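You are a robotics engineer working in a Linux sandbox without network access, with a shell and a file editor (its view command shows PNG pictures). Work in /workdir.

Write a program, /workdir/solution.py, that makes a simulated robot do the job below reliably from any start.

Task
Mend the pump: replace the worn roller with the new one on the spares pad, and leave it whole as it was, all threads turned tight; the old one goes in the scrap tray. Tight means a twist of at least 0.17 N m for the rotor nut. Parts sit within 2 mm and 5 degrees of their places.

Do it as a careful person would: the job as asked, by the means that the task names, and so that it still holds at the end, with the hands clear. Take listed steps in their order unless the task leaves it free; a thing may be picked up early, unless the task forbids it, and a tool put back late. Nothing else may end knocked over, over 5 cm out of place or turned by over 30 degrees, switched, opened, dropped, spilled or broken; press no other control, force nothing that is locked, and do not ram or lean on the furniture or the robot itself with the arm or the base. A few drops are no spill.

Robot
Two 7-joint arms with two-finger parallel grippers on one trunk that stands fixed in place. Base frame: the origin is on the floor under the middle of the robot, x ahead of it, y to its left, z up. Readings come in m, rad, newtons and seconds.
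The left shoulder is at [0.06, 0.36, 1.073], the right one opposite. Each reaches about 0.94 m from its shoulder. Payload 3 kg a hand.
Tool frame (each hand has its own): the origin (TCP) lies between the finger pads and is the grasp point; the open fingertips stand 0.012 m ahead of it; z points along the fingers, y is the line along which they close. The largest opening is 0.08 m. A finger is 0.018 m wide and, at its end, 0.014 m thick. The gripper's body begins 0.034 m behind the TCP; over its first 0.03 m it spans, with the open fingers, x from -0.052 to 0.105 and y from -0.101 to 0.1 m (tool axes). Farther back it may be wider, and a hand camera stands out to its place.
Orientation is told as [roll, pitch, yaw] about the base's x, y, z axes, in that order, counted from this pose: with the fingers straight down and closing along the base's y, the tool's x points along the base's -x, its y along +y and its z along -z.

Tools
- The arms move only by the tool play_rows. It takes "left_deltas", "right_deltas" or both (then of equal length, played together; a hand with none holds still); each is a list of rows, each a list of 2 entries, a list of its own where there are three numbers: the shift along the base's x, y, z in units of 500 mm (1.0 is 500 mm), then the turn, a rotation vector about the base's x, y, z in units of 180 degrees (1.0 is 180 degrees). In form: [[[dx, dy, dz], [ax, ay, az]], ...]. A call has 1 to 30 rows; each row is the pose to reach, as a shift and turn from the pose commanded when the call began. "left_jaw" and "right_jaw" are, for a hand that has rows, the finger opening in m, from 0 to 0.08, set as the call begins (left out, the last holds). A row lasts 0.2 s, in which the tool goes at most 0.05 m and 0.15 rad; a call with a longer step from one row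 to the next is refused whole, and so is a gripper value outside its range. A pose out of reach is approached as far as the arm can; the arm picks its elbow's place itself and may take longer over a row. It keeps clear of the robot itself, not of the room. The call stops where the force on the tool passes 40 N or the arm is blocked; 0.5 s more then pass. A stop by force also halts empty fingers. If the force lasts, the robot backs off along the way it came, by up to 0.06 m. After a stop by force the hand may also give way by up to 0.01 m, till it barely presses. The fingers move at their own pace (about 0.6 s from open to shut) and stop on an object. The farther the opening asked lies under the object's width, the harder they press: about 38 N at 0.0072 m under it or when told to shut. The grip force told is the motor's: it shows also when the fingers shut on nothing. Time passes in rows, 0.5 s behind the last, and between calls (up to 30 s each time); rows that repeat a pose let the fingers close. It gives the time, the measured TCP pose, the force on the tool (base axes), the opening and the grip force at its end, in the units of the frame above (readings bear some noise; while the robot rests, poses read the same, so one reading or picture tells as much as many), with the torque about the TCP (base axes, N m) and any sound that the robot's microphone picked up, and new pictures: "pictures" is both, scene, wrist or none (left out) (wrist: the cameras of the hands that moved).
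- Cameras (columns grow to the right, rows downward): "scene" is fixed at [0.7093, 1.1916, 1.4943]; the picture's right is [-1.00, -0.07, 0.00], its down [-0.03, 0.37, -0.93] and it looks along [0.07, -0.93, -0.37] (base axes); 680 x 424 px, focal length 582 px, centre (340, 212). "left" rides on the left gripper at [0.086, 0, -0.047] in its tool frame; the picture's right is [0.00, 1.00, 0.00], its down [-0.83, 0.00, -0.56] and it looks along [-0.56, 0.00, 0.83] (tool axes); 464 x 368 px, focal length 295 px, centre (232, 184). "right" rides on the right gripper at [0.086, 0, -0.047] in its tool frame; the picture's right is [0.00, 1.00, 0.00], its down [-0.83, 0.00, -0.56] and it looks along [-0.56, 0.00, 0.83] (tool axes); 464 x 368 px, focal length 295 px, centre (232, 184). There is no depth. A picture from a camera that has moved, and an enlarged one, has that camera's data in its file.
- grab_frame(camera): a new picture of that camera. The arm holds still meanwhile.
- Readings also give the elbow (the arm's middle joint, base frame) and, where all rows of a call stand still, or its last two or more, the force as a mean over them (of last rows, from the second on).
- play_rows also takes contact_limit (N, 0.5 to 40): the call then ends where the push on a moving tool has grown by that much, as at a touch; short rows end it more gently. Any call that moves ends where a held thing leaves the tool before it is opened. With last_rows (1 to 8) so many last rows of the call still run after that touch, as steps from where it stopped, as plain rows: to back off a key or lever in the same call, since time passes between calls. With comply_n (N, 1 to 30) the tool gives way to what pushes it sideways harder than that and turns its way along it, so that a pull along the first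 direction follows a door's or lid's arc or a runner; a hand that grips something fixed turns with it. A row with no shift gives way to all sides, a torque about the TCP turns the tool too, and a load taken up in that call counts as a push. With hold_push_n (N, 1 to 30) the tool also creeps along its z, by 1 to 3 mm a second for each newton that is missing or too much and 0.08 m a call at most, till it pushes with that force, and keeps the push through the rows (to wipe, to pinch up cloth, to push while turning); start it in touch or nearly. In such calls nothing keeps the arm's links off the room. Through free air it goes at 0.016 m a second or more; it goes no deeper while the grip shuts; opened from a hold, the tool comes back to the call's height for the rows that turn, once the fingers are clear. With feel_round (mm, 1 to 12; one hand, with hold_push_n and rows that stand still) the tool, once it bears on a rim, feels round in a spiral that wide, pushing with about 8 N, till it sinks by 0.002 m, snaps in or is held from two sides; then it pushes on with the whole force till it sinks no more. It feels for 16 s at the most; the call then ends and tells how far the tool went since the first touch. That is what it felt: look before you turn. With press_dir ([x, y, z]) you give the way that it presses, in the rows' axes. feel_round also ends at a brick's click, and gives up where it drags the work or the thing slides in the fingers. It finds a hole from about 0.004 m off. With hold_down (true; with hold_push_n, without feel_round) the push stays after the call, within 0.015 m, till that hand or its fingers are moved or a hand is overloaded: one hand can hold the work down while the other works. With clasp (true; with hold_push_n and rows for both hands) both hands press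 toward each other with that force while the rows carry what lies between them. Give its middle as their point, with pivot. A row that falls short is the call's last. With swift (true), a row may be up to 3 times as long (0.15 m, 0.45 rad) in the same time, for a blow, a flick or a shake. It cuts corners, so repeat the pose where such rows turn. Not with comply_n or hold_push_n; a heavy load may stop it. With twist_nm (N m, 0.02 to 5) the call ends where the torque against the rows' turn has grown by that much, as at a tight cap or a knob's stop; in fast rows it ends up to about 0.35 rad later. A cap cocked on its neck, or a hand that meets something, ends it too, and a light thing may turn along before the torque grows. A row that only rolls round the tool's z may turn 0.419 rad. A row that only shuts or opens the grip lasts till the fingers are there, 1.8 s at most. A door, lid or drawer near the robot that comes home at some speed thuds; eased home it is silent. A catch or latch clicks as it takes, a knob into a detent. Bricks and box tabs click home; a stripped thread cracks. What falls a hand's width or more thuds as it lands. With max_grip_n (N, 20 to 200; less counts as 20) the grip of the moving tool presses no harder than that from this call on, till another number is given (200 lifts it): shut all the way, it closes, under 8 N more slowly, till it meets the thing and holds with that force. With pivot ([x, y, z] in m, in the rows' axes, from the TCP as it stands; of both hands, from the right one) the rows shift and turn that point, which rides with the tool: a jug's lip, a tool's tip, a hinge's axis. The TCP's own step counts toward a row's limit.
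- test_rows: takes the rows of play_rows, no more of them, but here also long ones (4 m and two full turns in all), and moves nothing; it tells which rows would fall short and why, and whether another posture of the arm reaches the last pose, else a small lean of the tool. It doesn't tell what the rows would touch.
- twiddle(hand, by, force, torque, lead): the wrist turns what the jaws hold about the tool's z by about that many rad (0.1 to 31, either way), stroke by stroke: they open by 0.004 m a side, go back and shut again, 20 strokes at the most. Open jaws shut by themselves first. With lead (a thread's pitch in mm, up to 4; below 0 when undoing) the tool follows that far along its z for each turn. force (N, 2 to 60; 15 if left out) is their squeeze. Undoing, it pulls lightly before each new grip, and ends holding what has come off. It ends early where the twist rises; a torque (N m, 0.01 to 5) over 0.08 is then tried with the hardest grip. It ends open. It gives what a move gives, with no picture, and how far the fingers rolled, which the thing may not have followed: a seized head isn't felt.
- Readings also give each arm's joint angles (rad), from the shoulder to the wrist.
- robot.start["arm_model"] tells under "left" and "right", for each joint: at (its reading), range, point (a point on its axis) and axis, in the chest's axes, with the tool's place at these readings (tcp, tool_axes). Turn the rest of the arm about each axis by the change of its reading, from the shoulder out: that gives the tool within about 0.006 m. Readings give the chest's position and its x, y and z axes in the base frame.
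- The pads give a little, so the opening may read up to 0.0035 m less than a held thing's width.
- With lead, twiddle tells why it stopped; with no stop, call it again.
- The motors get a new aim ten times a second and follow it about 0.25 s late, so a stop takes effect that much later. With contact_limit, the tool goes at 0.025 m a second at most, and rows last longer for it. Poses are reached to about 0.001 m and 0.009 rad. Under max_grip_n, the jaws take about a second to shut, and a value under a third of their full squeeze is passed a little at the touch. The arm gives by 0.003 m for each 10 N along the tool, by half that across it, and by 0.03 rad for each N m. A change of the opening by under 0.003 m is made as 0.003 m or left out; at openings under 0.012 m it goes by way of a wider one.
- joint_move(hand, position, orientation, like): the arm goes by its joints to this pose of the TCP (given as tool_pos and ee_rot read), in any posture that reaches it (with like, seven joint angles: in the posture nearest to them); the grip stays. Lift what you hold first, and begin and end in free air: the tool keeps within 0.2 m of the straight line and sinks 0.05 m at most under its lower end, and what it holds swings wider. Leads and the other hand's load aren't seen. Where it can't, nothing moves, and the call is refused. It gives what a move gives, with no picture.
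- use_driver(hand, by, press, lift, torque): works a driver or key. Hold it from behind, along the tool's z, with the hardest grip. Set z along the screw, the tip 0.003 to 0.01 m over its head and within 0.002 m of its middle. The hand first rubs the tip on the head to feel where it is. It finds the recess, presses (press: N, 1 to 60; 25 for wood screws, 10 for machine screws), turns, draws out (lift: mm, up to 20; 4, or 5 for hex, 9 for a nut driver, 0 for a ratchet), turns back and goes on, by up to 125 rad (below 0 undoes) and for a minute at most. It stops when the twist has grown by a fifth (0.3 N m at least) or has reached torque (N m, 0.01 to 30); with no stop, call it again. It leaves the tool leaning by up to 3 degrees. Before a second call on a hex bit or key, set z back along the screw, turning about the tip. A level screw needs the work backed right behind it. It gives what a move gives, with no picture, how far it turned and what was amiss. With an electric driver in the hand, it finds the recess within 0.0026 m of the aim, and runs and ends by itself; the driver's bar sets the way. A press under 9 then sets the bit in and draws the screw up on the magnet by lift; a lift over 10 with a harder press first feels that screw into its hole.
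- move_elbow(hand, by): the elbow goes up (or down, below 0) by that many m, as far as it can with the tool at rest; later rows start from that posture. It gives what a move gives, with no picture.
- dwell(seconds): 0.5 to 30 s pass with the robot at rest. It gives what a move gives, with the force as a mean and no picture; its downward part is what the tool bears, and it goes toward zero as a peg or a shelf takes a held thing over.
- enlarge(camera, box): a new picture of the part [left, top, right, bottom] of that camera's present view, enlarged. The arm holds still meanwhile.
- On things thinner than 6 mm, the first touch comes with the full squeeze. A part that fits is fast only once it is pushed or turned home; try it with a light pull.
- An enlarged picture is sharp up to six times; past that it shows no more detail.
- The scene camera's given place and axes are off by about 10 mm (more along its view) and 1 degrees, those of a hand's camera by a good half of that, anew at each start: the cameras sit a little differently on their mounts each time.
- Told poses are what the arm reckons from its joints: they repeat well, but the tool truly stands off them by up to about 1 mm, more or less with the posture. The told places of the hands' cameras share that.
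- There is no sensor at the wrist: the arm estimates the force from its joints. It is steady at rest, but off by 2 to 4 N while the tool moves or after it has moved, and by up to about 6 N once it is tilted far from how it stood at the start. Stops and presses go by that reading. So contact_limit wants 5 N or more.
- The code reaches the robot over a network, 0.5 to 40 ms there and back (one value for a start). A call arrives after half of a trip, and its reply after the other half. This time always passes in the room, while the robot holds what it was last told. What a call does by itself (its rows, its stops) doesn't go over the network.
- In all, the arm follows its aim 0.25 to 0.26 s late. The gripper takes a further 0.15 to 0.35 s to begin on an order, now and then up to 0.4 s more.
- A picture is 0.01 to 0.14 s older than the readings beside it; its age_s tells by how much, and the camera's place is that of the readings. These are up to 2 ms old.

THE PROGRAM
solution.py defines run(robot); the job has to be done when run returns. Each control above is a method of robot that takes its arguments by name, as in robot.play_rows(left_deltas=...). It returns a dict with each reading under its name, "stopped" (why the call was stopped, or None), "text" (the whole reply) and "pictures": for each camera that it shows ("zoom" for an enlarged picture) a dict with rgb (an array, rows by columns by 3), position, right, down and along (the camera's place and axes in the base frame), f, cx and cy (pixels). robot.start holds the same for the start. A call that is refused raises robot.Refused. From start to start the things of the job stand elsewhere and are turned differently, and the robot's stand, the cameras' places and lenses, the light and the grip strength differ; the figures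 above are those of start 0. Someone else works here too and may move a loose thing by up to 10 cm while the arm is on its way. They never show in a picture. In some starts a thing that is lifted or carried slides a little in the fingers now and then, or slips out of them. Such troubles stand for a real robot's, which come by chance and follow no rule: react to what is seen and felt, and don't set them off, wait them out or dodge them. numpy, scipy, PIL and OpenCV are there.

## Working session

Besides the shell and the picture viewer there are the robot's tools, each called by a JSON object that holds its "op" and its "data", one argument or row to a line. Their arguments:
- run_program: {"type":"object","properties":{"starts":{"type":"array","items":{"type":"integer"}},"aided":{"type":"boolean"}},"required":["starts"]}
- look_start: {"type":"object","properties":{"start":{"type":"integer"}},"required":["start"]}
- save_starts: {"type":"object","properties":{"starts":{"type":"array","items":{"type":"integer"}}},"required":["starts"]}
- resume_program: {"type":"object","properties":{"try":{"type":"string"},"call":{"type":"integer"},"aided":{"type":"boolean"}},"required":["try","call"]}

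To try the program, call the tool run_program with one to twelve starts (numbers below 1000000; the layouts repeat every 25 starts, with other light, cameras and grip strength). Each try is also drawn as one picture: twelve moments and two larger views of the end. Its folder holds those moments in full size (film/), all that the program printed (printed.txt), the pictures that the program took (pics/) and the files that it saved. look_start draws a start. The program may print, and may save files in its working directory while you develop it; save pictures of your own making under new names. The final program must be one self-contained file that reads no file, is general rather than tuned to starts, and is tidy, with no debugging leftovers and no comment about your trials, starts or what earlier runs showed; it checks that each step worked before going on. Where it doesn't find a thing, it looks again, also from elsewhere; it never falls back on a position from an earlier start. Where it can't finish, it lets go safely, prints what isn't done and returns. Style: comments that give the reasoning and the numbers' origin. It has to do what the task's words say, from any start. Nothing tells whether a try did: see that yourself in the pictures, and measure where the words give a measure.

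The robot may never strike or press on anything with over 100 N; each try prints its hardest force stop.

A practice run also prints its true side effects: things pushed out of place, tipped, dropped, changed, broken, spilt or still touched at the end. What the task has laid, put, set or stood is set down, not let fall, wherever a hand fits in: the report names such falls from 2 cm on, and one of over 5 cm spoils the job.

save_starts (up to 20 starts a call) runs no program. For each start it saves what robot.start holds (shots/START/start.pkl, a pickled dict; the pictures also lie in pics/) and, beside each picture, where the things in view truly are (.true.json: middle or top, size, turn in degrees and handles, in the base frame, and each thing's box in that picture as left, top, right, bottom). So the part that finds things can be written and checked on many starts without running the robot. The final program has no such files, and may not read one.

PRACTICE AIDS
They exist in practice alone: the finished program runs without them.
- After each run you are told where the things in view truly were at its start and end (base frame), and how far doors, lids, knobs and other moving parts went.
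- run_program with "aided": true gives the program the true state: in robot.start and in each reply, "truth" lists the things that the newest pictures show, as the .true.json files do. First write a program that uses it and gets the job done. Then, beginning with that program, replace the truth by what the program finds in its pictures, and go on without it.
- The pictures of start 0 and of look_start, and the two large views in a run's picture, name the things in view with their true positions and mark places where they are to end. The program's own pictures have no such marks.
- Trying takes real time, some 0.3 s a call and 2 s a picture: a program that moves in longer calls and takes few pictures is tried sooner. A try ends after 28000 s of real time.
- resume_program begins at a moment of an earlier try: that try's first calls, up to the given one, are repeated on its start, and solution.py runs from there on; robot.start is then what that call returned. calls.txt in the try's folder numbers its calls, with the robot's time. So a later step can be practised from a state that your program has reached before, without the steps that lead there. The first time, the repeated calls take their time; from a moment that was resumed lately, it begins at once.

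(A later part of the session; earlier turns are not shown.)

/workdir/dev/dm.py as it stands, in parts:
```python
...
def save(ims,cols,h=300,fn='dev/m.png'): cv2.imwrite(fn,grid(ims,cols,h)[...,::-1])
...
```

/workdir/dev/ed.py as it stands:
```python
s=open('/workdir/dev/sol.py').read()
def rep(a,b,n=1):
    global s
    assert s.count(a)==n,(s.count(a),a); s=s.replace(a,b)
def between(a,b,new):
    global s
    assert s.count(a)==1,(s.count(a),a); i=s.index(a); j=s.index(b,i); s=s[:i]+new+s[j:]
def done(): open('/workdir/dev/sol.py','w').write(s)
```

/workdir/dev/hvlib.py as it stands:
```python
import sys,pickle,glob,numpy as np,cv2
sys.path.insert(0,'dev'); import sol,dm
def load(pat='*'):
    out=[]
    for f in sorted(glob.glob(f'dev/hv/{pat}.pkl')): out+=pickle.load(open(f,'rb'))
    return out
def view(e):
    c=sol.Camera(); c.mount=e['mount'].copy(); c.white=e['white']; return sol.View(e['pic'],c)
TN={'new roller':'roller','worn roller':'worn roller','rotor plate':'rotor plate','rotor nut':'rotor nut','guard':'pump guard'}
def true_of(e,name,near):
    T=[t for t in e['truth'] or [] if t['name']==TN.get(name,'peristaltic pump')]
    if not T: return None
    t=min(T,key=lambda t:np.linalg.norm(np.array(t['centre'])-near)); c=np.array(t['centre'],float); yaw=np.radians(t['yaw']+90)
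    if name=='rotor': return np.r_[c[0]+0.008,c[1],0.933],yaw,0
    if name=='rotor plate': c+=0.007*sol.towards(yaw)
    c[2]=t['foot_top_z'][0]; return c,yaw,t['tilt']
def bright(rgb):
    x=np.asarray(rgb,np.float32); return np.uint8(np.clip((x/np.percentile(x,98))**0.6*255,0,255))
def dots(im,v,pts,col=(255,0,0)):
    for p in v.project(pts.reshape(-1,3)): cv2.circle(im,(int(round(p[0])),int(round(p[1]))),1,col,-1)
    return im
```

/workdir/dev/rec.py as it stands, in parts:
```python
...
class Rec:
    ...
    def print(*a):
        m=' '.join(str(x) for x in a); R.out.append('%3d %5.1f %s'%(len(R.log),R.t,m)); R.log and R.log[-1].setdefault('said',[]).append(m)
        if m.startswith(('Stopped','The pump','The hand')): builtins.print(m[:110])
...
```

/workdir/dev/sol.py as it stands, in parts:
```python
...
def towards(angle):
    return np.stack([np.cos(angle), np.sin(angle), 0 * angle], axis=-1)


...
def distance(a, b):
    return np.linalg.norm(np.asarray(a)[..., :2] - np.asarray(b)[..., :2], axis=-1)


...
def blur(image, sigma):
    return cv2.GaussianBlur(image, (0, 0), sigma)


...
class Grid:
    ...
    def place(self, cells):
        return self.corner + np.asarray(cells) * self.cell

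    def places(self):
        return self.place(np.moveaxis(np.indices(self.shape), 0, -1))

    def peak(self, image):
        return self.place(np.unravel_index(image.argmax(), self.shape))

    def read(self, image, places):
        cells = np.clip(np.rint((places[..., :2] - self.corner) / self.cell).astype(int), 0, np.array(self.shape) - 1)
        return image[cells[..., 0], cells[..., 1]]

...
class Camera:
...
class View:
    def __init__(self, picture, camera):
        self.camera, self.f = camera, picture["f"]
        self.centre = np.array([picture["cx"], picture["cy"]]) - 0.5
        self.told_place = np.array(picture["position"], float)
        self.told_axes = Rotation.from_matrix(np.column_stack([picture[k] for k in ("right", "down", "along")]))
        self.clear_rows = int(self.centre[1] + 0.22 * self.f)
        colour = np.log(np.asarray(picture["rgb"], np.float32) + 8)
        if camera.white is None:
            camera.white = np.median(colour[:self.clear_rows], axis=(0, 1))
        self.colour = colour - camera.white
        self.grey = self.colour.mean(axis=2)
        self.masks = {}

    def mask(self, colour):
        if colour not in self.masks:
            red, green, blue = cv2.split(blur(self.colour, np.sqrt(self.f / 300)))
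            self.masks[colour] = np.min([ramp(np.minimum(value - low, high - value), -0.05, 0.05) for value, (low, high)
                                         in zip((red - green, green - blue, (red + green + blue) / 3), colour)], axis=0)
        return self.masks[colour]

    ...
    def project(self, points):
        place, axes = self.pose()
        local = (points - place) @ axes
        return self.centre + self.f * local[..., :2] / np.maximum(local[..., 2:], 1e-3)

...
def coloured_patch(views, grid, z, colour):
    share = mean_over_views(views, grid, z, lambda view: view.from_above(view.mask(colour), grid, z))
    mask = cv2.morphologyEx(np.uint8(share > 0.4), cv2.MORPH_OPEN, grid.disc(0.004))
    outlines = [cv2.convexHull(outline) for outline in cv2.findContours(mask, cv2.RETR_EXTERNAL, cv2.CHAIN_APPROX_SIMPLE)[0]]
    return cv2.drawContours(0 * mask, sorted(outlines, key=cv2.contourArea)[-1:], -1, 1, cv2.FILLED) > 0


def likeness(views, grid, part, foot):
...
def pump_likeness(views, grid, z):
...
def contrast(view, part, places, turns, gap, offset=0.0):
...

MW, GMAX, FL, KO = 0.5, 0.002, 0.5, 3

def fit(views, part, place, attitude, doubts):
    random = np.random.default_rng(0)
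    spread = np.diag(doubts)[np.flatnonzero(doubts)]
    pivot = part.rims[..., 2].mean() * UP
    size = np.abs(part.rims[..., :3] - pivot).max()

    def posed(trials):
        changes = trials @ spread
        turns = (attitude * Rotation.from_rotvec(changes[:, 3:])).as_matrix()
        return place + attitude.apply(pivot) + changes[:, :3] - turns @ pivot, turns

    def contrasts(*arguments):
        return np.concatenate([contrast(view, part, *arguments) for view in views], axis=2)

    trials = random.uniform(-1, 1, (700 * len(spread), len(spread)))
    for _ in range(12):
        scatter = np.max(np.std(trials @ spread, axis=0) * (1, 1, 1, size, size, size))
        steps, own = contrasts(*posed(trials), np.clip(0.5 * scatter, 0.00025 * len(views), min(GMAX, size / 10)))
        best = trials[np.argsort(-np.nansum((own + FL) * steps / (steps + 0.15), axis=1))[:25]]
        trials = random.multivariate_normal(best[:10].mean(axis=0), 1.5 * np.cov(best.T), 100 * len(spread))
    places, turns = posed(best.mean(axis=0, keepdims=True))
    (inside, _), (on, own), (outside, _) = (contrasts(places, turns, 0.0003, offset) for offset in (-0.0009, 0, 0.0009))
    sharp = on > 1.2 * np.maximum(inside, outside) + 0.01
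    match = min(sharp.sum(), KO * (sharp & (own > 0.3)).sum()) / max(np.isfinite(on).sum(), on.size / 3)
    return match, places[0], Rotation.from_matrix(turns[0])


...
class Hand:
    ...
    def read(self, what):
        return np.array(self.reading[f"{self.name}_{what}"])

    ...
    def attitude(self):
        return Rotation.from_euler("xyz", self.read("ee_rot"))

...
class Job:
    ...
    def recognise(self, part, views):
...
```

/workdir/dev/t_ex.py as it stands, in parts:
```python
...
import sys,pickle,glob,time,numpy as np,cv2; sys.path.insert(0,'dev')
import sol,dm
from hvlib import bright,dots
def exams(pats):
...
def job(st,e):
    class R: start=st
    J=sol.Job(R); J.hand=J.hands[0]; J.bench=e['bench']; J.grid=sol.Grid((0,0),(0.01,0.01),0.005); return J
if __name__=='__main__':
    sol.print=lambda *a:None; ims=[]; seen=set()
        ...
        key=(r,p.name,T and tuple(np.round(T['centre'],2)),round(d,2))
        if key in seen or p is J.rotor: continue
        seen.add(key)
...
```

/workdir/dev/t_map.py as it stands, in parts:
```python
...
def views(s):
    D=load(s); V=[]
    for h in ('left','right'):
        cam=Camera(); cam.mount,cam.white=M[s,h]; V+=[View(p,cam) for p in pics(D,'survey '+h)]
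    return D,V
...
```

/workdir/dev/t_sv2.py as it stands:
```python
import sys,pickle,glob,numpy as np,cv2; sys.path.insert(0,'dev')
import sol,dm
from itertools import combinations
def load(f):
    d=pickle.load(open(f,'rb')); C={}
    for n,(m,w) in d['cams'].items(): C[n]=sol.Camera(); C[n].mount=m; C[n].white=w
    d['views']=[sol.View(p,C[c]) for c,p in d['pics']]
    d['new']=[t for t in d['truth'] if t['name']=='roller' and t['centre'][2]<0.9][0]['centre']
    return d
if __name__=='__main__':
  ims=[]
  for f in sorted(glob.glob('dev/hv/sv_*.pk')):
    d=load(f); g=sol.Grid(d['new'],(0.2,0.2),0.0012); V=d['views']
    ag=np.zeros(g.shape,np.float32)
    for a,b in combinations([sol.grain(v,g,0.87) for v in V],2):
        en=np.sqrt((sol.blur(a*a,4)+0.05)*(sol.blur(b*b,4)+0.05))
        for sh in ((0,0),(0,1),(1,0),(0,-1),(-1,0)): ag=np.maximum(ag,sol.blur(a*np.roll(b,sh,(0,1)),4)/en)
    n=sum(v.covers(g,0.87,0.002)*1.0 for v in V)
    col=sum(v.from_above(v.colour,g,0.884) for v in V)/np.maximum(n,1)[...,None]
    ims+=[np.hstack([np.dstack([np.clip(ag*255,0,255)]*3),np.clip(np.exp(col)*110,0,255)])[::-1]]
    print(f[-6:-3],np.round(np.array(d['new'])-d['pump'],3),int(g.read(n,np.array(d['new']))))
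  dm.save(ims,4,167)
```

```bash
cd /workdir; cat > dev/t_c.py <<'E'
import sys,time; sys.path.insert(0,'dev')
from hvlib import *
from collections import defaultdict
out=defaultdict(dict)
S={'rotor nut':(0.008,0.014),'worn roller':(0.007,0.028),'new roller':(0.007,0.028),'rotor plate':(0.008,0.016),'guard':(0.007,0.104)}
for e in load():
    if e.get('name') not in S: continue
    n=e['name']; g=e['guess']; T=true_of(e,n,g[:3])
    if T is None or T[2]>3 or np.linalg.norm(T[0]-g[:3])>0.012: continue
    v=view(e); r,z=S[n]
    pts=T[0]+r*sol.towards(np.arange(12)*np.pi/6)+z*sol.UP
    if n=='rotor plate': pts=T[0]+0.02*sol.towards(T[1]+np.pi+np.arange(3)*sol.THIRD)+0.005*sol.UP
    px=np.rint(v.project(pts)).astype(int); c=sol.blur(v.colour,2)
    px=px[(px>=0).all(1)&(px[:,0]<c.shape[1])&(px[:,1]<c.shape[0])]
    if not len(px): continue
    p=np.median(c[px[:,1],px[:,0]],axis=0)
    out[n].setdefault(e['run'][-3:],[]).append((p[0]-p[1],p[1]-p[2],p.mean()))
for n,D in out.items():
    print(n)
    for r,L in D.items():
        L=np.array(L); print('  ',r,len(L),' '.join('%.2f..%.2f'%(a,b) for a,b in zip(L.min(0),L.max(0))))
E
python3 dev/t_c.py | awk '{printf "%s |", $0} /^[a-z]/{print ""}' | cut -c1-900
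```

```text
guard |
   100 6 -0.00..0.06 -0.06..0.12 -1.25..0.31 |   101 6 -0.03..0.06 -0.05..0.11 -1.30..0.20 |   123 6 0.04..0.05 0.03..0.06 -1.53..-1.11 |   125 4 -0.01..0.06 -0.07..0.03 -1.16..0.39 |   127 6 -0.00..0.07 -0.06..0.09 -1.30..0.22 |   129 4 -0.05..0.03 -0.07..0.06 -1.06..-0.50 |   133 4 -0.04..0.04 -0.06..0.08 -1.21..-0.23 |   135 4 0.00..0.04 0.04..0.10 -1.63..-1.43 |   136 4 0.02..0.04 0.01..0.07 -1.18..-0.97 |   138 4 -0.04..0.02 -0.09..0.05 -0.86..-0.14 |   139 8 0.05..0.09 0.00..0.12 -1.77..-1.14 |   141 4 0.06..0.07 0.00..0.11 -1.73..-1.31 |   144 4 0.06..0.08 0.05..0.10 -1.48..-1.26 |   147 4 -0.03..0.05 -0.05..0.11 -1.12..0.35 |   149 4 0.05..0.09 0.02..0.13 -1.71..-1.32 |rotor plate |
   100 3 -0.48..-0.37 -0.49..-0.46 -0.57..-0.08 |   101 7 -0.43..-0.15 -0.47..-0.39 -0.79..-0.24 |   123 7 -0.31..-0.12 -0.42..-0.20 -1.01..-0.35 |   125 9 -0.51..-0.18 -0.52..-0.37 -0.64..-0.07 |   127 15 -0.47..-0.32 -0.49..-0.42 -0.89..-0.18 |   129 6 -0.45..-0.26 -0.51..-0.36 -0.69..0.01 |   133 3 -0.30..-0.14 -0.39..-0.32 -0.76..-0.52 |   135 3 -0.43..-0.17 -0.45..-0.30 -1.14..-1.04 |   136 1 -0.41..-0.41 -0.35..-0.35 -0.62..-0.62 |   138 11 -0.44..-0.27 -0.51..-0.35 -0.68..0.06 |   139 7 -0.37..-0.13 -0.46..-0.31 -1.23..-0.57 |   141 8 -0.27..-0.15 -0.38..-0.22 -1.12..-0.63 |   144 6 -0.39..-0.13 -0.48..-0.28 -1.08..-0.13 |   147 6 -0.49..-0.41 -0.48..-0.42 -0.65..-0.07 |   149 3 -0.20..-0.18 -0.31..-0.29 -1.05..-0.97 |rotor nut |
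   100 1 0.30..0.30 1.29..1.29 -0.52..-0.52 |   101 3 0.18..0.28 0.98..1.26 -0.89..-0.26 |   123 3 0.24..0.32 1.09..1.26 -0.87..-0.63 |   125 3 0.26..0.39 0.53..1.17 -1.02..-0.48 |   127 5 0.30..0.36 0.99..1.29 -1.07..-0.59 |   129 3 0.17..0.27 0.94..1.26 -0.97..-0.46 |   133 1 0.27..0.27 1.27..1.27 -0.43..-0.43 |   135 1 0.29..0.29 1.35..1.35 -0.79..-0.79 |   136 1 0.27..0.27 1.20..1.20 -0.43..-0.43 |   138 1 0.27..0.27 1.22..1.22 -0.36..-0.36 |   139 3 0.28..0.33 1.19..1.27 -0.84..-0.71 |   141 3 0.22..0.31 0.96..1.31 -1.09..-0.19 |   144 3 0.22..0.32 0.93..1.31 -1.21..-0.21 |   147 3 0.24..0.29 0.99..1.31 -0.95..-0.46 |   149 1 0.30..0.30 1.29..1.29 -0.70..-0.70 |worn roller |
   101 1 0.38..0.38 0.53..0.53 -0.80..-0.80 |   123 1 0.38..0.38 0.50..0.50 -0.91..-0.91 |   125 1 0.29..0.29 0.46..0.46 -0.26..-0.26 |   127 1 0.28..0.28 0.45..0.45 -0.41..-0.41 |   129 1 0.36..0.36 0.48..0.48 -0.61..-0.61 |   133 1 0.37..0.37 0.52..0.52 -0.78..-0.78 |   135 1 0.36..0.36 0.52..0.52 -0.95..-0.95 |   138 1 0.36..0.36 0.48..0.48 -0.47..-0.47 |   139 1 0.43..0.43 0.53..0.53 -1.19..-1.19 |   141 1 0.42..0.42 0.33..0.33 -1.37..-1.37 |   144 1 0.40..0.40 0.50..0.50 -0.95..-0.95 |   147 1 0.21..0.21 0.38..0.38 -0.24..-0.24 |new roller |
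   101 2 0.03..0.03 0.06..0.07 -0.19..-0.12 |   123 2 0.02..0.02 0.07..0.08 0.03..0.19 |   125 4 -0.00..0.05 -0.02..0.07 0.25..0.99 |   127 2 0.03..0.04 0.08..0.08 0.09..0.16 |   129 2 -0.06..-0.02 -0.05..0.04 0.28..1.04 |   133 10 0.02..0.03 0.07..0.09 -0.30..-0.19 |   138 2 -0.00..0.01 0.03..0.05 -0.03..0.22 |   139 2 0.02..0.05 0.02..0.07 0.01..0.27 |   141 2 0.03..0.03 0.06..0.06 -0.24..-0.12 |   144 2 -0.06..0.01 -0.04..0.10 -0.13..1.16 |   147 6 0.00..0.02 0.06..0.10 0.15..0.42 |
```

```bash
cd /workdir; sed -i 's/c=sol.blur(v.colour,2)/c=np.log(sol.blur(np.float32(e["pic"]["rgb"]),2)+1)-v.camera.white/' dev/t_c.py; sed -i 's/^    print(n)$/    print(n,np.round(np.percentile(sum(D.values(),[]),[0,5,50,95,100],axis=0).T,2).tolist()); continue/' dev/t_c.py;  python3 dev/t_c.py; python3 - <<'E'
import sys; sys.path.insert(0,'dev')
from hvlib import *
for e in load('016_start125'):
    if e['call'] in(262,37,30): print(np.percentile(e['pic']['rgb'],[5,50,95],axis=(0,1)),np.exp(e['white']))
import t_sv2
# tray / pad / far colours in survey
for f in sorted(glob.glob('dev/hv/sv_*.pk')):
    d=pickle.load(open(f,'rb')); D=t_sv2.load(f); o=[]
    for nm,z in(('scrap tray',0.004),('spares pad',0.003)):
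        t=[t for t in d['truth'] if t['name']==nm][0]; P=[]
        for v,(c,p) in zip(D['views'],d['pics']):
            px=np.rint(v.project(np.r_[t['centre'][:2],0.87+z])).astype(int)
            if 3<px[0]<460 and 3<px[1]<v.clear_rows:
                q=(np.log(sol.blur(np.float32(p['rgb']),1)+1)-v.camera.white)[px[1],px[0]]; P.append((q[0]-q[1],q[1]-q[2]))
        o.append(np.round(np.median(P,axis=0),2))
    print(f[-6:-3],*o,end=' | ')
E
```

```text
guard [[-0.03, -0.02, 0.1, 0.17, 0.19], [-0.06, -0.04, 0.22, 0.3, 0.31], [-2.38, -2.03, -1.59, 0.13, 0.29]]
rotor plate [[-0.66, -0.58, -0.38, -0.14, -0.11], [-0.59, -0.54, -0.47, -0.28, -0.2], [-1.54, -1.35, -0.85, -0.16, -0.06]]
rotor nut [[0.21, 0.23, 0.34, 0.45, 0.58], [1.12, 1.22, 1.89, 2.09, 2.16], [-1.73, -1.69, -1.01, -0.41, -0.32]]
worn roller [[0.25, 0.3, 0.47, 0.6, 0.66], [0.44, 0.54, 0.78, 0.99, 1.0], [-2.0, -1.75, -1.1, -0.44, -0.38]]
new roller [[-0.06, -0.02, 0.04, 0.06, 0.07], [-0.05, -0.01, 0.11, 0.13, 0.16], [-0.41, -0.4, -0.03, 0.95, 1.12]]
[[ 12.   9.   5.]
 [ 62.  59.  49.]
 [114. 102.  81.]] [57.999996 51.999996 40.999996]
[[19. 14.  6.]
 [51. 47. 38.]
 [88. 86. 74.]] [57.999996 51.999996 40.999996]
[[18. 11.  0.]
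 [47. 39. 28.]
 [75. 65. 51.]] [57.999996 51.999996 40.999996]
100 [1.09 0.04] [-0.68  0.31] | 101 [1.14 0.06] [-0.68  0.29] | 123 [1.11 0.04] [-0.7   0.32] | 125 [1.03 0.03] [-0.66  0.3 ] | 127 [1.11 0.02] [-0.7   0.31] | 129 [ 1.12 -0.  ] [-0.69  0.33] | 133 [1.07 0.04] [-0.66  0.31] | 135 [1.09 0.03] [-0.68  0.31] | 136 [1.08 0.02] [-0.67  0.3 ] | 138 [1.14 0.06] [-0.7   0.28] | 139 [1.04 0.02] [-0.69  0.31] | 141 [1.09 0.04] [-0.65  0.32] | 144 [1.08 0.05] [-0.64  0.3 ] | 147 [1.16 0.03] [-0.71  0.32] | 149 [1.15 0.03] [-0.69  0.31] | 
```

```bash
cd /workdir; python3 - <<'E'
exec(open('/workdir/dev/ed.py').read())
between("        colour = np.log(np.asarray(picture","        self.grey =","""        rgb = np.float32(picture["rgb"])
        if camera.white is None:
            camera.white = np.median(rgb[:self.clear_rows], axis=(0, 1))
        self.balanced = rgb / camera.white
        self.colour = np.log(0.85 * self.balanced + 0.15)
""")
rep("cv2.split(blur(self.colour, np.sqrt(self.f / 300)))","cv2.split(np.log(blur(self.balanced, np.sqrt(self.f / 300)) + 0.05))")
done()
E
# old recordings hold the white as log(median+8)
cat >> dev/hvlib.py <<'E'
_vi=sol.View.__init__
def _init(s,p,c):
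    if c.white is not None and c.white.max()<6: c.white=np.exp(c.white)-8
    _vi(s,p,c)
sol.View.__init__=_init
E
sed -i 's/c=np.log(sol.blur(np.float32(e\["pic"\]\["rgb"\]),2)+1)-v.camera.white/c=np.log(sol.blur(v.balanced,2)+0.05)/' dev/t_c.py; python3 dev/t_c.py; python3 - <<'E'
import sys; sys.path.insert(0,'dev')
from hvlib import *
import t_sv2
O={}
for f in sorted(glob.glob('dev/hv/sv_*.pk')):
    d=pickle.load(open(f,'rb')); D=t_sv2.load(f); o=[]
    for nm,z in(('scrap tray',0.004),('spares pad',0.003),('rotor plate',0.096),('pump guard',0.147),('rotor nut',0.116),('roller',0)):
        t=[t for t in d['truth'] if t['name']==nm][0]
        pt=np.r_[t['centre'][:2],0.87+z] if z else np.array(D['new'])
        if nm=='rotor plate': pt[0]-=0.012
        for v in D['views']:
            px=np.rint(v.project(pt)).astype(int)
            if 3<px[0]<460 and 3<px[1]<v.clear_rows:
                q=np.log(sol.blur(v.balanced,1)+.05)[px[1],px[0]]; O.setdefault(nm,[]).append((q[0]-q[1],q[1]-q[2],q.mean()))
    v=D['views'][0]; q=np.log(sol.blur(v.balanced,1)+.05)[:v.clear_rows:9,::9].reshape(-1,3); O.setdefault('all',[]).extend(np.c_[q[:,0]-q[:,1],q[:,1]-q[:,2],q.mean(1)].tolist())
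for n,L in O.items(): print(n,np.round(np.percentile(L,[5,25,50,75,95],axis=0).T,2).tolist())
E
```

```text
guard [[-0.04, -0.04, 0.09, 0.14, 0.15], [-0.1, -0.07, 0.18, 0.25, 0.26], [-1.97, -1.7, -1.33, 0.28, 0.49]]
rotor plate [[-0.63, -0.54, -0.36, -0.13, -0.11], [-0.61, -0.56, -0.45, -0.27, -0.21], [-1.29, -1.13, -0.64, 0.02, 0.12]]
rotor nut [[0.19, 0.21, 0.32, 0.41, 0.53], [1.04, 1.13, 1.63, 1.77, 1.86], [-1.39, -1.35, -0.78, -0.25, -0.17]]
worn roller [[0.23, 0.27, 0.42, 0.52, 0.57], [0.4, 0.49, 0.69, 0.82, 0.86], [-1.65, -1.45, -0.88, -0.25, -0.21]]
new roller [[-0.08, -0.04, 0.03, 0.04, 0.05], [-0.08, -0.06, 0.08, 0.1, 0.12], [-0.27, -0.25, 0.11, 1.13, 1.27]]
scrap tray [[0.83, 1.0, 1.05, 1.09, 1.17], [-0.07, -0.02, 0.01, 0.03, 0.06], [-0.25, -0.01, 0.13, 0.23, 0.41]]
spares pad [[-0.72, -0.68, -0.66, -0.64, -0.62], [0.24, 0.27, 0.28, 0.29, 0.34], [-0.66, -0.25, -0.11, 0.1, 0.26]]
rotor plate [[-0.3, -0.28, -0.26, -0.23, -0.18], [-0.42, -0.39, -0.37, -0.35, -0.28], [-0.19, -0.04, 0.14, 0.27, 0.37]]
pump guard [[-0.07, -0.06, -0.05, -0.03, -0.01], [-0.15, -0.13, -0.12, -0.1, -0.09], [-0.68, -0.47, -0.28, -0.21, -0.1]]
rotor nut [[-0.05, -0.01, 0.01, 0.03, 0.06], [-0.0, 0.03, 0.06, 0.09, 0.13], [-0.64, -0.41, -0.2, -0.09, 0.03]]
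roller [[-0.08, -0.05, -0.03, -0.01, 0.02], [-0.09, -0.06, -0.03, -0.0, 0.05], [0.0, 0.52, 0.7, 0.9, 1.18]]
all [[-0.06, -0.04, -0.01, 0.02, 0.11], [-0.08, -0.05, -0.02, 0.04, 0.21], [-0.91, -0.21, 0.17, 0.48, 0.76]]
```

```bash
cd /workdir; python3 - <<'E'
exec(open('/workdir/dev/ed.py').read())
between("BLACK = (","@dataclass(eq=False)","""BLACK = ((-0.14, 0.24), (-0.2, 0.35), (-9, -0.55))
PALE = ((-0.15, 0.14), (-0.17, 0.2), (-1.3, 9))
BRASS = ((0.1, 0.7), (0.97, 9), (-9, 9))
BLUE = ((-0.75, -0.1), (-0.8, -0.18), (-9, 9))
BROWN = ((0.18, 0.68), (0.33, 0.97), (-9, 9))
RED = ((0.72, 9), (-0.25, 0.25), (-9, 9))
GREEN = ((-9, -0.4), (0.08, 0.55), (-9, 9))


""")
done()
E
cat > dev/t_l.py <<'E'
import sys; sys.path.insert(0,'dev')
from hvlib import *
import t_sv2
class R: start=pickle.load(open('runs/021_start141/data.pkl','rb'))['start']
J=sol.Job(R); ims=[]
for k,f in enumerate(sorted(glob.glob('dev/hv/sv_*.pk'))):
    d=pickle.load(open(f,'rb')); D=t_sv2.load(f); V=D['views']; pump=np.array(D['pump'])
    g=sol.Grid(pump+(0.03,0,0),(0.4,0.9),0.0015); pl=g.places(); o=[]
    for part,tr,foot in((J.guard,pump,0.92),(J.new,np.array(D['new']),0.87)):
        s=sol.likeness(V,g,part,foot); near=sol.distance(pl,tr)<0.008
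        o+=['%s %.2f other %.2f'%(part.name[:3],s[near].max(),s[(sol.distance(pl,tr)>0.03)&(pl[...,0]<pump[0]+0.09)].max())]
    n=sol.Grid(pump,(0.2,0.2),0.002); s=sol.pump_likeness(V,n,0.966); o+=['pump %.2f %.1f'%(s.max(),1000*sol.distance(n.peak(s),pump))]
    g=sol.Grid(pump+(0.03,0,0),(0.56,1.1),0.0012)
    o+=['tray %.4f pad %.4f'%tuple(sol.coloured_patch(V,g,z,c).sum()*g.cell**2 for z,c in((0.885,sol.RED),(0.873,sol.GREEN)))]
    print(f[-6:-3],*o)
    if k%4==0:
        for v,(c,p) in list(zip(V,d['pics']))[3:]:
            px=np.rint(v.project(np.r_[pump[:2],1.017])).astype(int)
            if 40<px[0]<424 and 40<px[1]<328 and len(ims)<(k//4+1)*4: ims.append(cv2.resize(bright(p['rgb'])[px[1]-40:px[1]+40,px[0]-40:px[0]+40],(160,160)))
dm.save(ims,8,160)
E
python3 dev/t_l.py
```

```text
100 gua 0.31 other 0.41 new 0.48 other 0.15 pump 0.03 10.2 tray 0.0096 pad 0.0053
101 gua 0.48 other 0.52 new 0.50 other 0.11 pump 0.10 0.0 tray 0.0093 pad 0.0053
123 gua 0.63 other 0.61 new 0.49 other 0.11 pump 0.09 2.0 tray 0.0094 pad 0.0054
125 gua 0.25 other 0.46 new 0.52 other 0.17 pump 0.02 0.0 tray 0.0091 pad 0.0053
127 gua 0.49 other 0.51 new 0.65 other 0.19 pump 0.04 0.0 tray 0.0093 pad 0.0052
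129 gua 0.66 other 0.47 new 0.54 other 0.12 pump 0.06 0.0 tray 0.0096 pad 0.0051
133 gua 0.52 other 0.48 new 0.47 other 0.22 pump 0.06 0.0 tray 0.0093 pad 0.0054
135 gua 0.53 other 0.50 new 0.73 other 0.12 pump 0.08 0.0 tray 0.0090 pad 0.0053
136 gua 0.42 other 0.51 new 0.65 other 0.20 pump 0.02 0.0 tray 0.0096 pad 0.0053
138 gua 0.55 other 0.51 new 0.45 other 0.19 pump 0.08 0.0 tray 0.0094 pad 0.0053
139 gua 0.54 other 0.44 new 0.48 other 0.27 pump 0.08 0.0 tray 0.0093 pad 0.0053
141 gua 0.45 other 0.52 new 0.33 other 0.15 pump 0.03 0.0 tray 0.0094 pad 0.0053
144 gua 0.50 other 0.51 new 0.47 other 0.16 pump 0.04 0.0 tray 0.0092 pad 0.0051
147 gua 0.46 other 0.39 new 0.48 other 0.18 pump 0.03 2.8 tray 0.0096 pad 0.0052
149 gua 0.52 other 0.53 new 0.38 other 0.24 pump 0.07 0.0 tray 0.0096 pad 0.0053
```

View /workdir/dev/m.png

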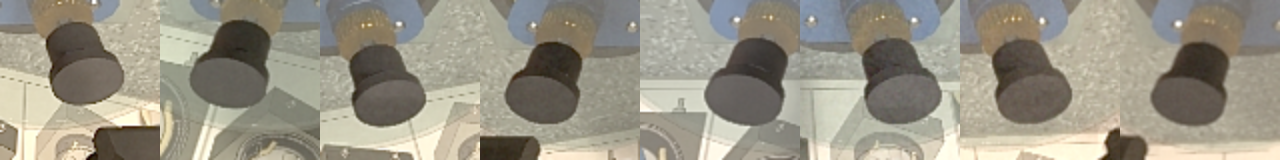

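```bash
cd /workdir; ls shots | wc -l; cat > dev/t_p.py <<'E'
import sys; sys.path.insert(0,'dev')
from hvlib import *
import t_sv2,json
o=[]
for s in sorted(glob.glob('shots/*')):
    st=pickle.load(open(s+'/start.pkl','rb'))
    T=[t for f in glob.glob(s+'/pics/*.true.json') for t in (lambda j:j if isinstance(j,list) else j.get('things',j))(json.load(open(f))) if t['name']=='pump guard']
    g=sol.Grid((0.7,0),(0.7,1.3),0.004); V=[sol.View(st['pictures'][n],sol.Camera()) for n in('left','right')]
    sc=sol.pump_likeness(V,g,0.961); c=T[0]['centre']
    o.append('%.2f/%.2f/%d'%(sc.max(),sc[sol.distance(g.places(),c)>0.06].max(),1000*sol.distance(g.peak(sc),c)))
print(*o)
o=[]
for k,f in enumerate(sorted(glob.glob('dev/hv/sv_*.pk'))):
    d=pickle.load(open(f,'rb')); D=t_sv2.load(f); V=D['views']; pump=np.array(D['pump']); c=[t for t in d['truth'] if t['name']=='pump guard'][0]['centre']
    n=sol.Grid(pump,(0.2,0.2),0.002); s=sol.pump_likeness(V,n,0.966); o.append('%.2f/%.1f'%(s.max(),1000*sol.distance(n.peak(s),c)))
print(*o)
E
python3 dev/t_p.py
```

```text
25
0.22/0.01/2 0.34/0.02/9 0.10/0.03/3 0.15/0.02/8 0.20/0.05/22 0.26/0.02/6 0.29/0.01/9 0.18/0.01/5 0.29/0.02/6 0.37/0.02/3 0.16/0.01/9 0.31/0.02/6 0.14/0.01/10 0.34/0.01/3 0.34/0.02/1 0.20/0.01/9 0.21/0.02/2 0.34/0.03/11 0.28/0.01/7 0.13/0.01/1 0.13/0.02/14 0.16/0.01/5 0.22/0.02/8 0.41/0.03/2 0.32/0.02/8
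0.03/3.0 0.10/6.4 0.09/5.0 0.02/8.1 0.04/7.8 0.06/6.4 0.06/3.6 0.08/5.0 0.02/8.5 0.08/6.4 0.08/6.4 0.03/7.8 0.04/6.4 0.03/9.2 0.07/5.4
```

```bash
cd /workdir; sed -i 's/^import sol,dm$/import sol,dm,hvlib/' dev/t_ex.py; export OMP_NUM_THREADS=1; (python3 dev/t_q.py > /tmp/a.txt &  timeout 560 python3 dev/t_ex.py '021_*' > /tmp/b.txt; wait); cat /tmp/a.txt /tmp/b.txt | sed 's/np.float64//g'
```

```text
92.66628623008728 363
guard 72 q [0.55 0.66 0.87 0.91 1.  ] err mean [ 0.08 -0.13] sd [0.86 0.73] max [2.38 2.08] null [0.   0.57 0.52]
     [((0.55), 0, '125', 43), ((0.59), 0, '125', 40), ((0.61), 0, '125', 30), ((0.62), 0, '138', 43)]
rotor plate 95 q [0.35 0.41 0.48 0.57 0.86] err mean [-0.14 -0.04] sd [0.77 0.74] max [2.36 2.78] null [0.23 0.2  0.39 0.33 0.4  0.09 0.   0.  ]
     [((0.35), 0, '135', 56), ((0.39), 0, '133', 125), ((0.39), 0, '141', 58), ((0.4), 0, '129', 58)]
rotor nut 38 q [0.48 0.6  0.85 0.94 1.  ] err mean [-0.07 -0.21] sd [0.81 0.64] max [2.63 1.49] null [0.24 0.12 0.64 0.35 0.   0.  ]
     [((0.48), 180, '136', 149), ((0.52), 0, '125', 262), ((0.62), 180, '136', 127), ((0.64), 0, '125', 58)]
rotor 62 q [0.42 0.52 0.69 0.75 0.92] err mean [ 0.01 -0.05] sd [0.72 0.64] max [3.17 2.27] null []
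     [((0.42), 0, '149', 153), ((0.46), 0, '125', 226), ((0.5), 0, '125', 218), ((0.52), 0, '138', 273)]
worn roller 12 q [0.68 0.68 0.74 0.78 0.88] err mean [-0.13 -0.12] sd [0.74 0.55] max [1.63 1.44] null []
     [((0.68), 0, '144', 159), ((0.69), 0, '129', 148), ((0.72), 0, '138', 159), ((0.75), 0, '101', 150)]
new roller 46 q [0.28 0.36 0.73 0.81 0.97] err mean [-0.21  0.3 ] sd [0.81 0.67] max [3.11 1.9 ] null [0.09]
     [((0.28), 14, '135', 176), ((0.31), 14, '135', 208), ((0.34), 14, '135', 184), ((0.41), 14, '135', 192)]
021_125 57 guard off 69 tilt 23 [0.07, 0.2] 0.2 False 2s
021_125 62 guard off 66 tilt 17 [0.0, 0.1] 0.1 False 2s
021_125 72 guard off 34 tilt 14 [0.33, 0.78] 0.78 ([1.0, 1.0, 1.0], 15) 2s
021_125 78 guard off 200 tilt 14 [0.13, 0.05] 0.13 False 2s
021_125 85 guard off 63 tilt 14 [0.48, 0.22] 0.48 False 1s
021_125 95 guard off 20 tilt 0 [0.54, 0.59] 0.59 False 1s
021_125 104 guard off 5 tilt 0 [0.62, 0.64] 0.64 ([1.0, 1.0, 1.0], 0) 1s/workdir/dev/t_ex.py:31: RuntimeWarning: invalid value encountered in arccos
  print(r,i,p.name[-6:],'off %.0f'%(d*1000) if T else 'none',T and 'tilt %d'%T['tilt'],np.round(J.last_log,2).tolist()[:4],round(max(J.last_log),2),ok and T and (np.round((p.middle-T['centre'])*1000).tolist(),round(np.degrees(np.arccos(min(1,p.axis[2]))))),'%.0fs'%(time.time()-t0))
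Traceback (most recent call last):
  File "/workdir/dev/t_ex.py", line 31, in <module>
    print(r,i,p.name[-6:],'off %.0f'%(d*1000) if T else 'none',T and 'tilt %d'%T['tilt'],np.round(J.last_log,2).tolist()[:4],round(max(J.last_log),2),ok and T and (np.round((p.middle-T['centre'])*1000).tolist(),round(np.degrees(np.arccos(min(1,p.axis[2]))))),'%.0fs'%(time.time()-t0))
                                                                                                                                                                                                                   ~~~~~^^^^^^^^^^^^^^^^^^^^^^^^^^^^^^^^^^^^^^^^^
ValueError: cannot convert float NaN to integer
```

```bash
cd /workdir; sed -i 's/np.arccos(min(1,p.axis\[2\]))/np.arccos(np.clip(p.axis[2],-1,1))/' dev/t_ex.py; export OMP_NUM_THREADS=1; (timeout 560 python3 dev/t_ex.py '021_*125,021_*129' > /tmp/a.txt &  timeout 560 python3 dev/t_ex.py '021_*135,021_*141' > /tmp/b.txt; wait); cat /tmp/a.txt /tmp/b.txt | sed 's/np.float64//g; s/\.0,/,/g; s/^021_//' | tail -n +8
```

```text
125 197  plate off 29 tilt 31 [0.28, 0.29, 0.33, 0.25] 0.33 ([11, 4, -16.0], 180) 14s
125 201  plate off 43 tilt 31 [0.2, 0.25, 0.28, 0.35] 0.35 False 14s
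125 205  plate off 46 tilt 31 [0.28, 0.32, 0.24, 0.34] 0.34 False 14s
125 209  plate off 65 tilt 31 [0.25, 0.21, 0.24, 0.32] 0.32 False 14s
125 226  plate off 11 tilt 31 [0.3, 0.69, 0.32, 0.6] 0.69 ([6, 5, 3.0], 31) 14s
125 276 roller off 186 tilt 180 [0, 0, 0, 0.0] 0.0 False 13s
125 280 roller off 175 tilt 180 [0, 0, 0, 0.0] 0.0 False 13s
125 286 roller off 155 tilt 180 [0, 0, 0, 0.0] 0.0 False 12s
125 296 roller off 148 tilt 180 [0, 0, 0, 0.0] 0.0 False 13s
125 328 roller off 219 tilt 180 [0, 0, 0, 0.0] 0.0 False 13s
129 53 guard off 37 tilt 0 [0.27, 0.37] 0.37 False 2s
129 143  plate off 26 tilt 0 [0.38, 0.14, 0.28, 0.25] 0.38 ([8, 0, -0.0], 0) 14s
129 153  plate off 3 tilt 0 [0.61, 0.58, 0.46, 0.51] 0.61 ([7, 0, -0.0], 0) 14s
129 205 roller off 1 tilt 0 [0.69, 0.63, 0.58, 0.31] 0.69 ([0, -0, -0.0], 0) 13s
129 217 roller off 1 tilt 0 [0.73, 0.39, 0.38, 0.36] 0.73 ([0, 1, -0.0], 0) 13s
129 231 roller off 17 tilt 180 [0.83] 0.83 ([1, -0, -0.0], 0) 0s
129 251 roller off 1 tilt 180 [0.71, 0.69, 0.67, 0.75] 0.77 ([-0, -0, 0.0], 1) 13s
129 313  plate off 8 tilt 0 [0.59, 0.52, 0.49, 0.38] 0.59 ([-1, -7, -0.0], 0) 13s
129 328  plate off 27 tilt 0 [0.26, 0.23, 0.25, 0.23] 0.26 False 12s
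129 347  plate off 7 tilt 0 [0.72, 0.7, 0.55, 0.55] 0.72 ([-7, -3, -0.0], 0) 13s
129 431 or nut off 0 tilt 0 [0.92] 0.92 ([0, -1, -0.0], 0) 0s
129 466 or nut off 1 tilt 0 [0.67, 0.6, 0.41, 0.33] 0.67 ([1, -1, -0.0], 0) 16s
129 567  plate off 6 tilt 0 [0.27, 0.19, 0.2, 0.25] 0.27 False 14s
129 577  plate off 28 tilt 0 [0.21, 0.23, 0.25, 0.25] 0.25 False 14s
129 581  plate off 61 tilt 0 [0.2, 0.44, 0.22, 0.25] 0.44 ([-11, 4, -47.0], 68) 15s
129 589  plate off 91 tilt 0 [0.21, 0.31, 0.18, 0.2] 0.31 False 15s
129 595  plate off 35 tilt 0 [0.23, 0.18, 0.24, 0.2] 0.24 False 14s
129 617  plate off 194 tilt 0 [0, 0, 0, 0.02] 0.02 False 14s
129 637  plate off 76 tilt 0 [0.22, 0.27, 0.26, 0.24] 0.27 False 14s
129 661  plate off 104 tilt 0 [0, 0, 0, 0.0] 0.0 False 14s
135 52 guard off 1 tilt 0 [0.91] 0.91 ([0, 0, 1.0], 0) 0s
135 148  plate off 21 tilt 180 [0.25, 0.3, 0.29, 0.37] 0.37 False 13s
135 158  plate off 6 tilt 180 [0.28, 0.24, 0.34, 0.4] 0.4 ([-5, 5, 1.0], 179) 14s
135 162  plate off 51 tilt 180 [0.26, 0.22, 0.31, 0.18] 0.31 False 14s
141 51 guard off 12 tilt 2 [0.67, 0.67] 0.67 ([1, 1, -2.0], 0) 1s
141 161  plate off 7 tilt 0 [0.53, 0.55, 0.28, 0.22] 0.55 ([7, -0, -2.0], 0) 14s
141 202 roller off 1 tilt 0 [0.71, 0.65, 0.55, 0.53] 0.71 ([1, 0, -0.0], 0) 13s
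141 220 roller off 250 tilt 0 [0, 0, 0.14, 0.05] 0.14 False 13s
141 224 roller off 152 tilt 0 [0, 0, 0, 0.0] 0.0 False 13s
141 246 roller off 157 tilt 0 [0, 0, 0, 0.0] 0.0 False 14s
```

```bash
cd /workdir; cat > dev/t_v.py <<'E'
import sys; sys.path.insert(0,'dev')
from t_ex import *
sol.print=lambda *a:None; ims=[]
want=[w.split(':') for w in sys.argv[1:]]
for r,i,e,V,st in exams(sorted({'%s_*%s'%tuple(w[0].split('_')) for w in want})):
    if [r,str(i)] not in want: continue
    J=job(st,e); p=[x for x in J.parts+[J.rotor] if x.name==e['name']][0]; p.place,p.attitude=e['guess']
    T=e['truth'][0]; J.heights=lambda _:np.full((2,2),0.12 if T['foot_top_z'][0]>0.88 else 0,np.float32)
    ok=J.recognise(p,V); print(r,i,ok,np.round(J.last_log,2),T)
    for v in V:
        im=bright(v.rgb); pl,tu=p.place[None],p.attitude.as_matrix()[None]
        a,on,b=(sol.contrast(v,p,pl,tu,0.0003,o)[0][0] for o in(-0.0009,0,0.0009)); sh=on>1.2*np.maximum(a,b)+0.01
        pts=p.place+p.attitude.apply(p.rims[...,:3].reshape(-1,3)); pts=pts.reshape(-1,4,3); k=p.rims[:,0,12]==0
        dots(im,v,pts[sh&k],(0,255,0)); dots(im,v,pts[~sh&np.isfinite(on)&k],(255,0,0)); ims.append(im)
dm.save(ims,4,368)
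E
python3 dev/t_v.py 021_135:158 021_129:153
```

```text
021_129 153 True [0.61 0.58 0.46 0.51] {'name': 'rotor plate', 'centre': [0.806, -0.153, 0.878], 'size': [0.074, 0.067, 0.016], 'yaw': -90.0, 'tilt': 0, 'foot_top_z': [0.87, 0.886]}
021_135 158 True [0.28 0.24 0.34 0.4 ] {'name': 'rotor plate', 'centre': [0.67, 0.136, 0.878], 'size': [0.074, 0.067, 0.016], 'yaw': -134.0, 'tilt': 180, 'foot_top_z': [0.87, 0.886]}
```

View /workdir/dev/m.png

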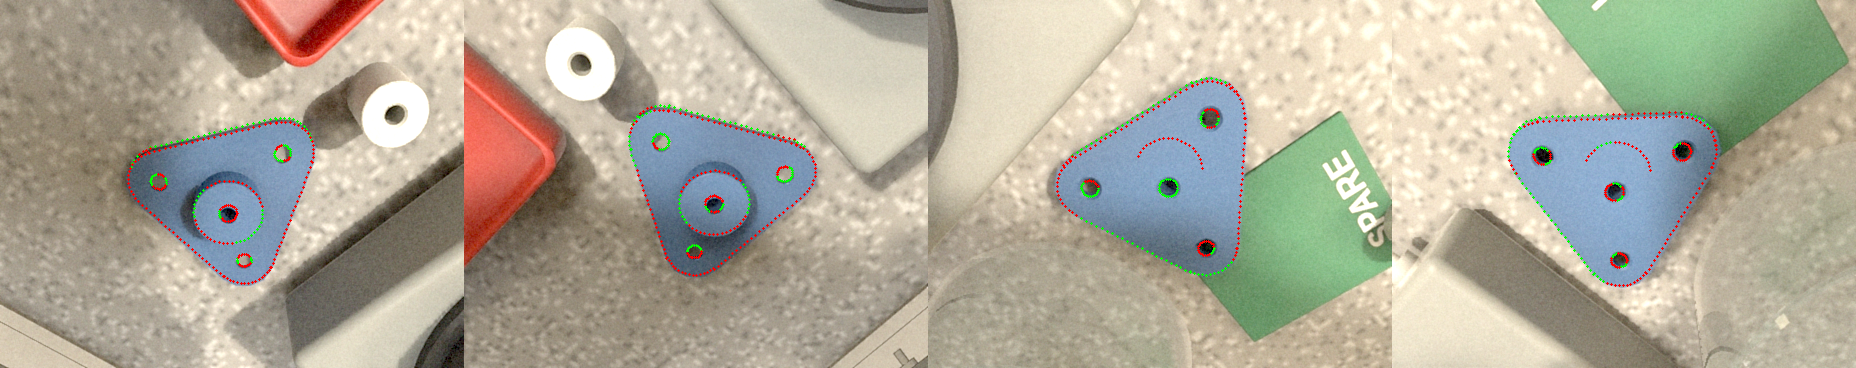

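```bash
cd /workdir; python3 - <<'E'
exec(open('/workdir/dev/ed.py').read())
rep("""    (inside, _), (on, own), (outside, _) = (contrasts(places, turns, 0.0003, offset) for offset in (-0.0009, 0, 0.0009))
""","""    gap = max(0.0003, PX * np.linalg.norm(place - views[0].told_place) / views[0].f)
    (inside, _), (on, own), (outside, _) = (contrasts(places, turns, gap, offset * gap) for offset in (-3, 0, 3))
""")
rep("MW, GMAX, FL, KO = 0.5, 0.002, 0.5, 3","MW, GMAX, FL, KO, PX = 0.5, 0.002, 0.5, 3, 1.8")
done()
E
sed -i "s/if key in seen or p is J.rotor: continue/if key in seen or p is J.rotor or d>0.12 or ONLY not in p.name: continue/; s/^if __name__/import os; ONLY=os.environ.get('ONLY','')\nif __name__/" dev/t_ex.py
export OMP_NUM_THREADS=1 ONLY=plate; (timeout 560 python3 dev/t_ex.py '021_*129' > /tmp/a.txt &  timeout 560 python3 dev/t_ex.py '021_*125,021_*135,021_*141' > /tmp/b.txt; wait); cat /tmp/a.txt /tmp/b.txt | sed 's/np.float64//g; s/\.0,/,/g; s/^021_//'
```

```text
129 143  plate off 26 tilt 0 [0.78, 0.42, 0.61, 0.39] 0.78 ([8, 0, -0.0], 0) 14s
129 153  plate off 3 tilt 0 [0.85] 0.85 ([7, 0, -0.0], 0) 3s
129 313  plate off 8 tilt 0 [0.9] 0.9 ([-1, -7, -0.0], 0) 3s
129 328  plate off 27 tilt 0 [0.3, 0.35, 0.32, 0.33] 0.35 False 14s
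129 347  plate off 7 tilt 0 [0.89] 0.89 ([-7, -3, -0.0], 0) 3s
129 567  plate off 6 tilt 0 [0.36, 0.26, 0.21, 0.33] 0.36 ([-4, 6, -1.0], 0) 14s
129 577  plate off 28 tilt 0 [0.31, 0.26, 0.25, 0.23] 0.31 False 15s
129 581  plate off 61 tilt 0 [0.24, 0.41, 0.38, 0.18] 0.41 ([8, -3, -38.0], 180) 15s
129 589  plate off 91 tilt 0 [0.26, 0.32, 0.26, 0.27] 0.32 False 15s
129 595  plate off 35 tilt 0 [0.28, 0.31, 0.3, 0.33] 0.33 False 14s
129 637  plate off 76 tilt 0 [0.23, 0.29, 0.28, 0.19] 0.29 False 14s
129 661  plate off 104 tilt 0 [0, 0, 0, 0.0] 0.0 False 14s
125 197  plate off 29 tilt 31 [0.4, 0.36, 0.39, 0.39] 0.4 ([11, 4, -5.0], 0) 13s
125 201  plate off 43 tilt 31 [0.27, 0.39, 0.38, 0.31] 0.39 ([12, 8, -11.0], 180) 14s
125 205  plate off 46 tilt 31 [0.36, 0.34, 0.34, 0.31] 0.36 ([19, 13, -15.0], 0) 15s
125 209  plate off 65 tilt 31 [0.22, 0.36, 0.26, 0.43] 0.43 ([15, 0, -6.0], 77) 15s
125 226  plate off 11 tilt 31 [0.42, 0.89] 0.89 ([6, 5, 3.0], 31) 8s
135 148  plate off 21 tilt 180 [0.61, 0.54, 0.72, 0.75] 0.75 ([-5, 5, 1.0], 180) 14s
135 158  plate off 6 tilt 180 [0.61, 0.48, 0.71, 0.76] 0.76 ([-5, 5, 1.0], 180) 14s
135 162  plate off 51 tilt 180 [0.67, 0.65, 0.76, 0.43] 0.76 ([-5, 5, 1.0], 180) 14s
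141 161  plate off 7 tilt 0 [0.72, 0.72, 0.39, 0.4] 0.72 ([7, -0, -2.0], 0) 14s
```

```bash
cd /workdir; awk '$1>=540 && $1<=570' runs/021_start129/log.txt | cut -c1-150; python3 dev/t_v.py 021_129:567 021_141:161
```

```text
546 1039.9 T 0.94 stopped in row 21 (right hand): the torque grew by the amoun f42.7 -0.15
553 1046.8 T 0.02 stopped in row 2 (right hand): the torque grew by the amount f42.8 -0.24
559 1055.8 G rotor nut 0.9915 None
563 1060.7 M rotor plate [ 0.7514 -0.0312  0.9608] d[-0.5  0.1] yaw -0.013 q0.30
567 1065.9 E rotor plate [ 0.7659 -0.024   0.9744] axis [0.57 0.29 0.77] q [0.19 0.21]
567 1065.9    true [0.756, -0.037, 0.969] tilt 0 yaw 30.0 REJECTED
021_129 567 True [0.36 0.26 0.21 0.33] {'name': 'rotor plate', 'centre': [0.756, -0.037, 0.969], 'size': [0.074, 0.067, 0.016], 'yaw': 30.0, 'tilt': 0, 'foot_top_z': [0.961, 0.977]}
021_141 161 True [0.72 0.72 0.39 0.4 ] {'name': 'rotor plate', 'centre': [0.696, 0.02, 0.97], 'size': [0.074, 0.067, 0.016], 'yaw': -90.0, 'tilt': 0, 'foot_top_z': [0.961, 0.978]}
```

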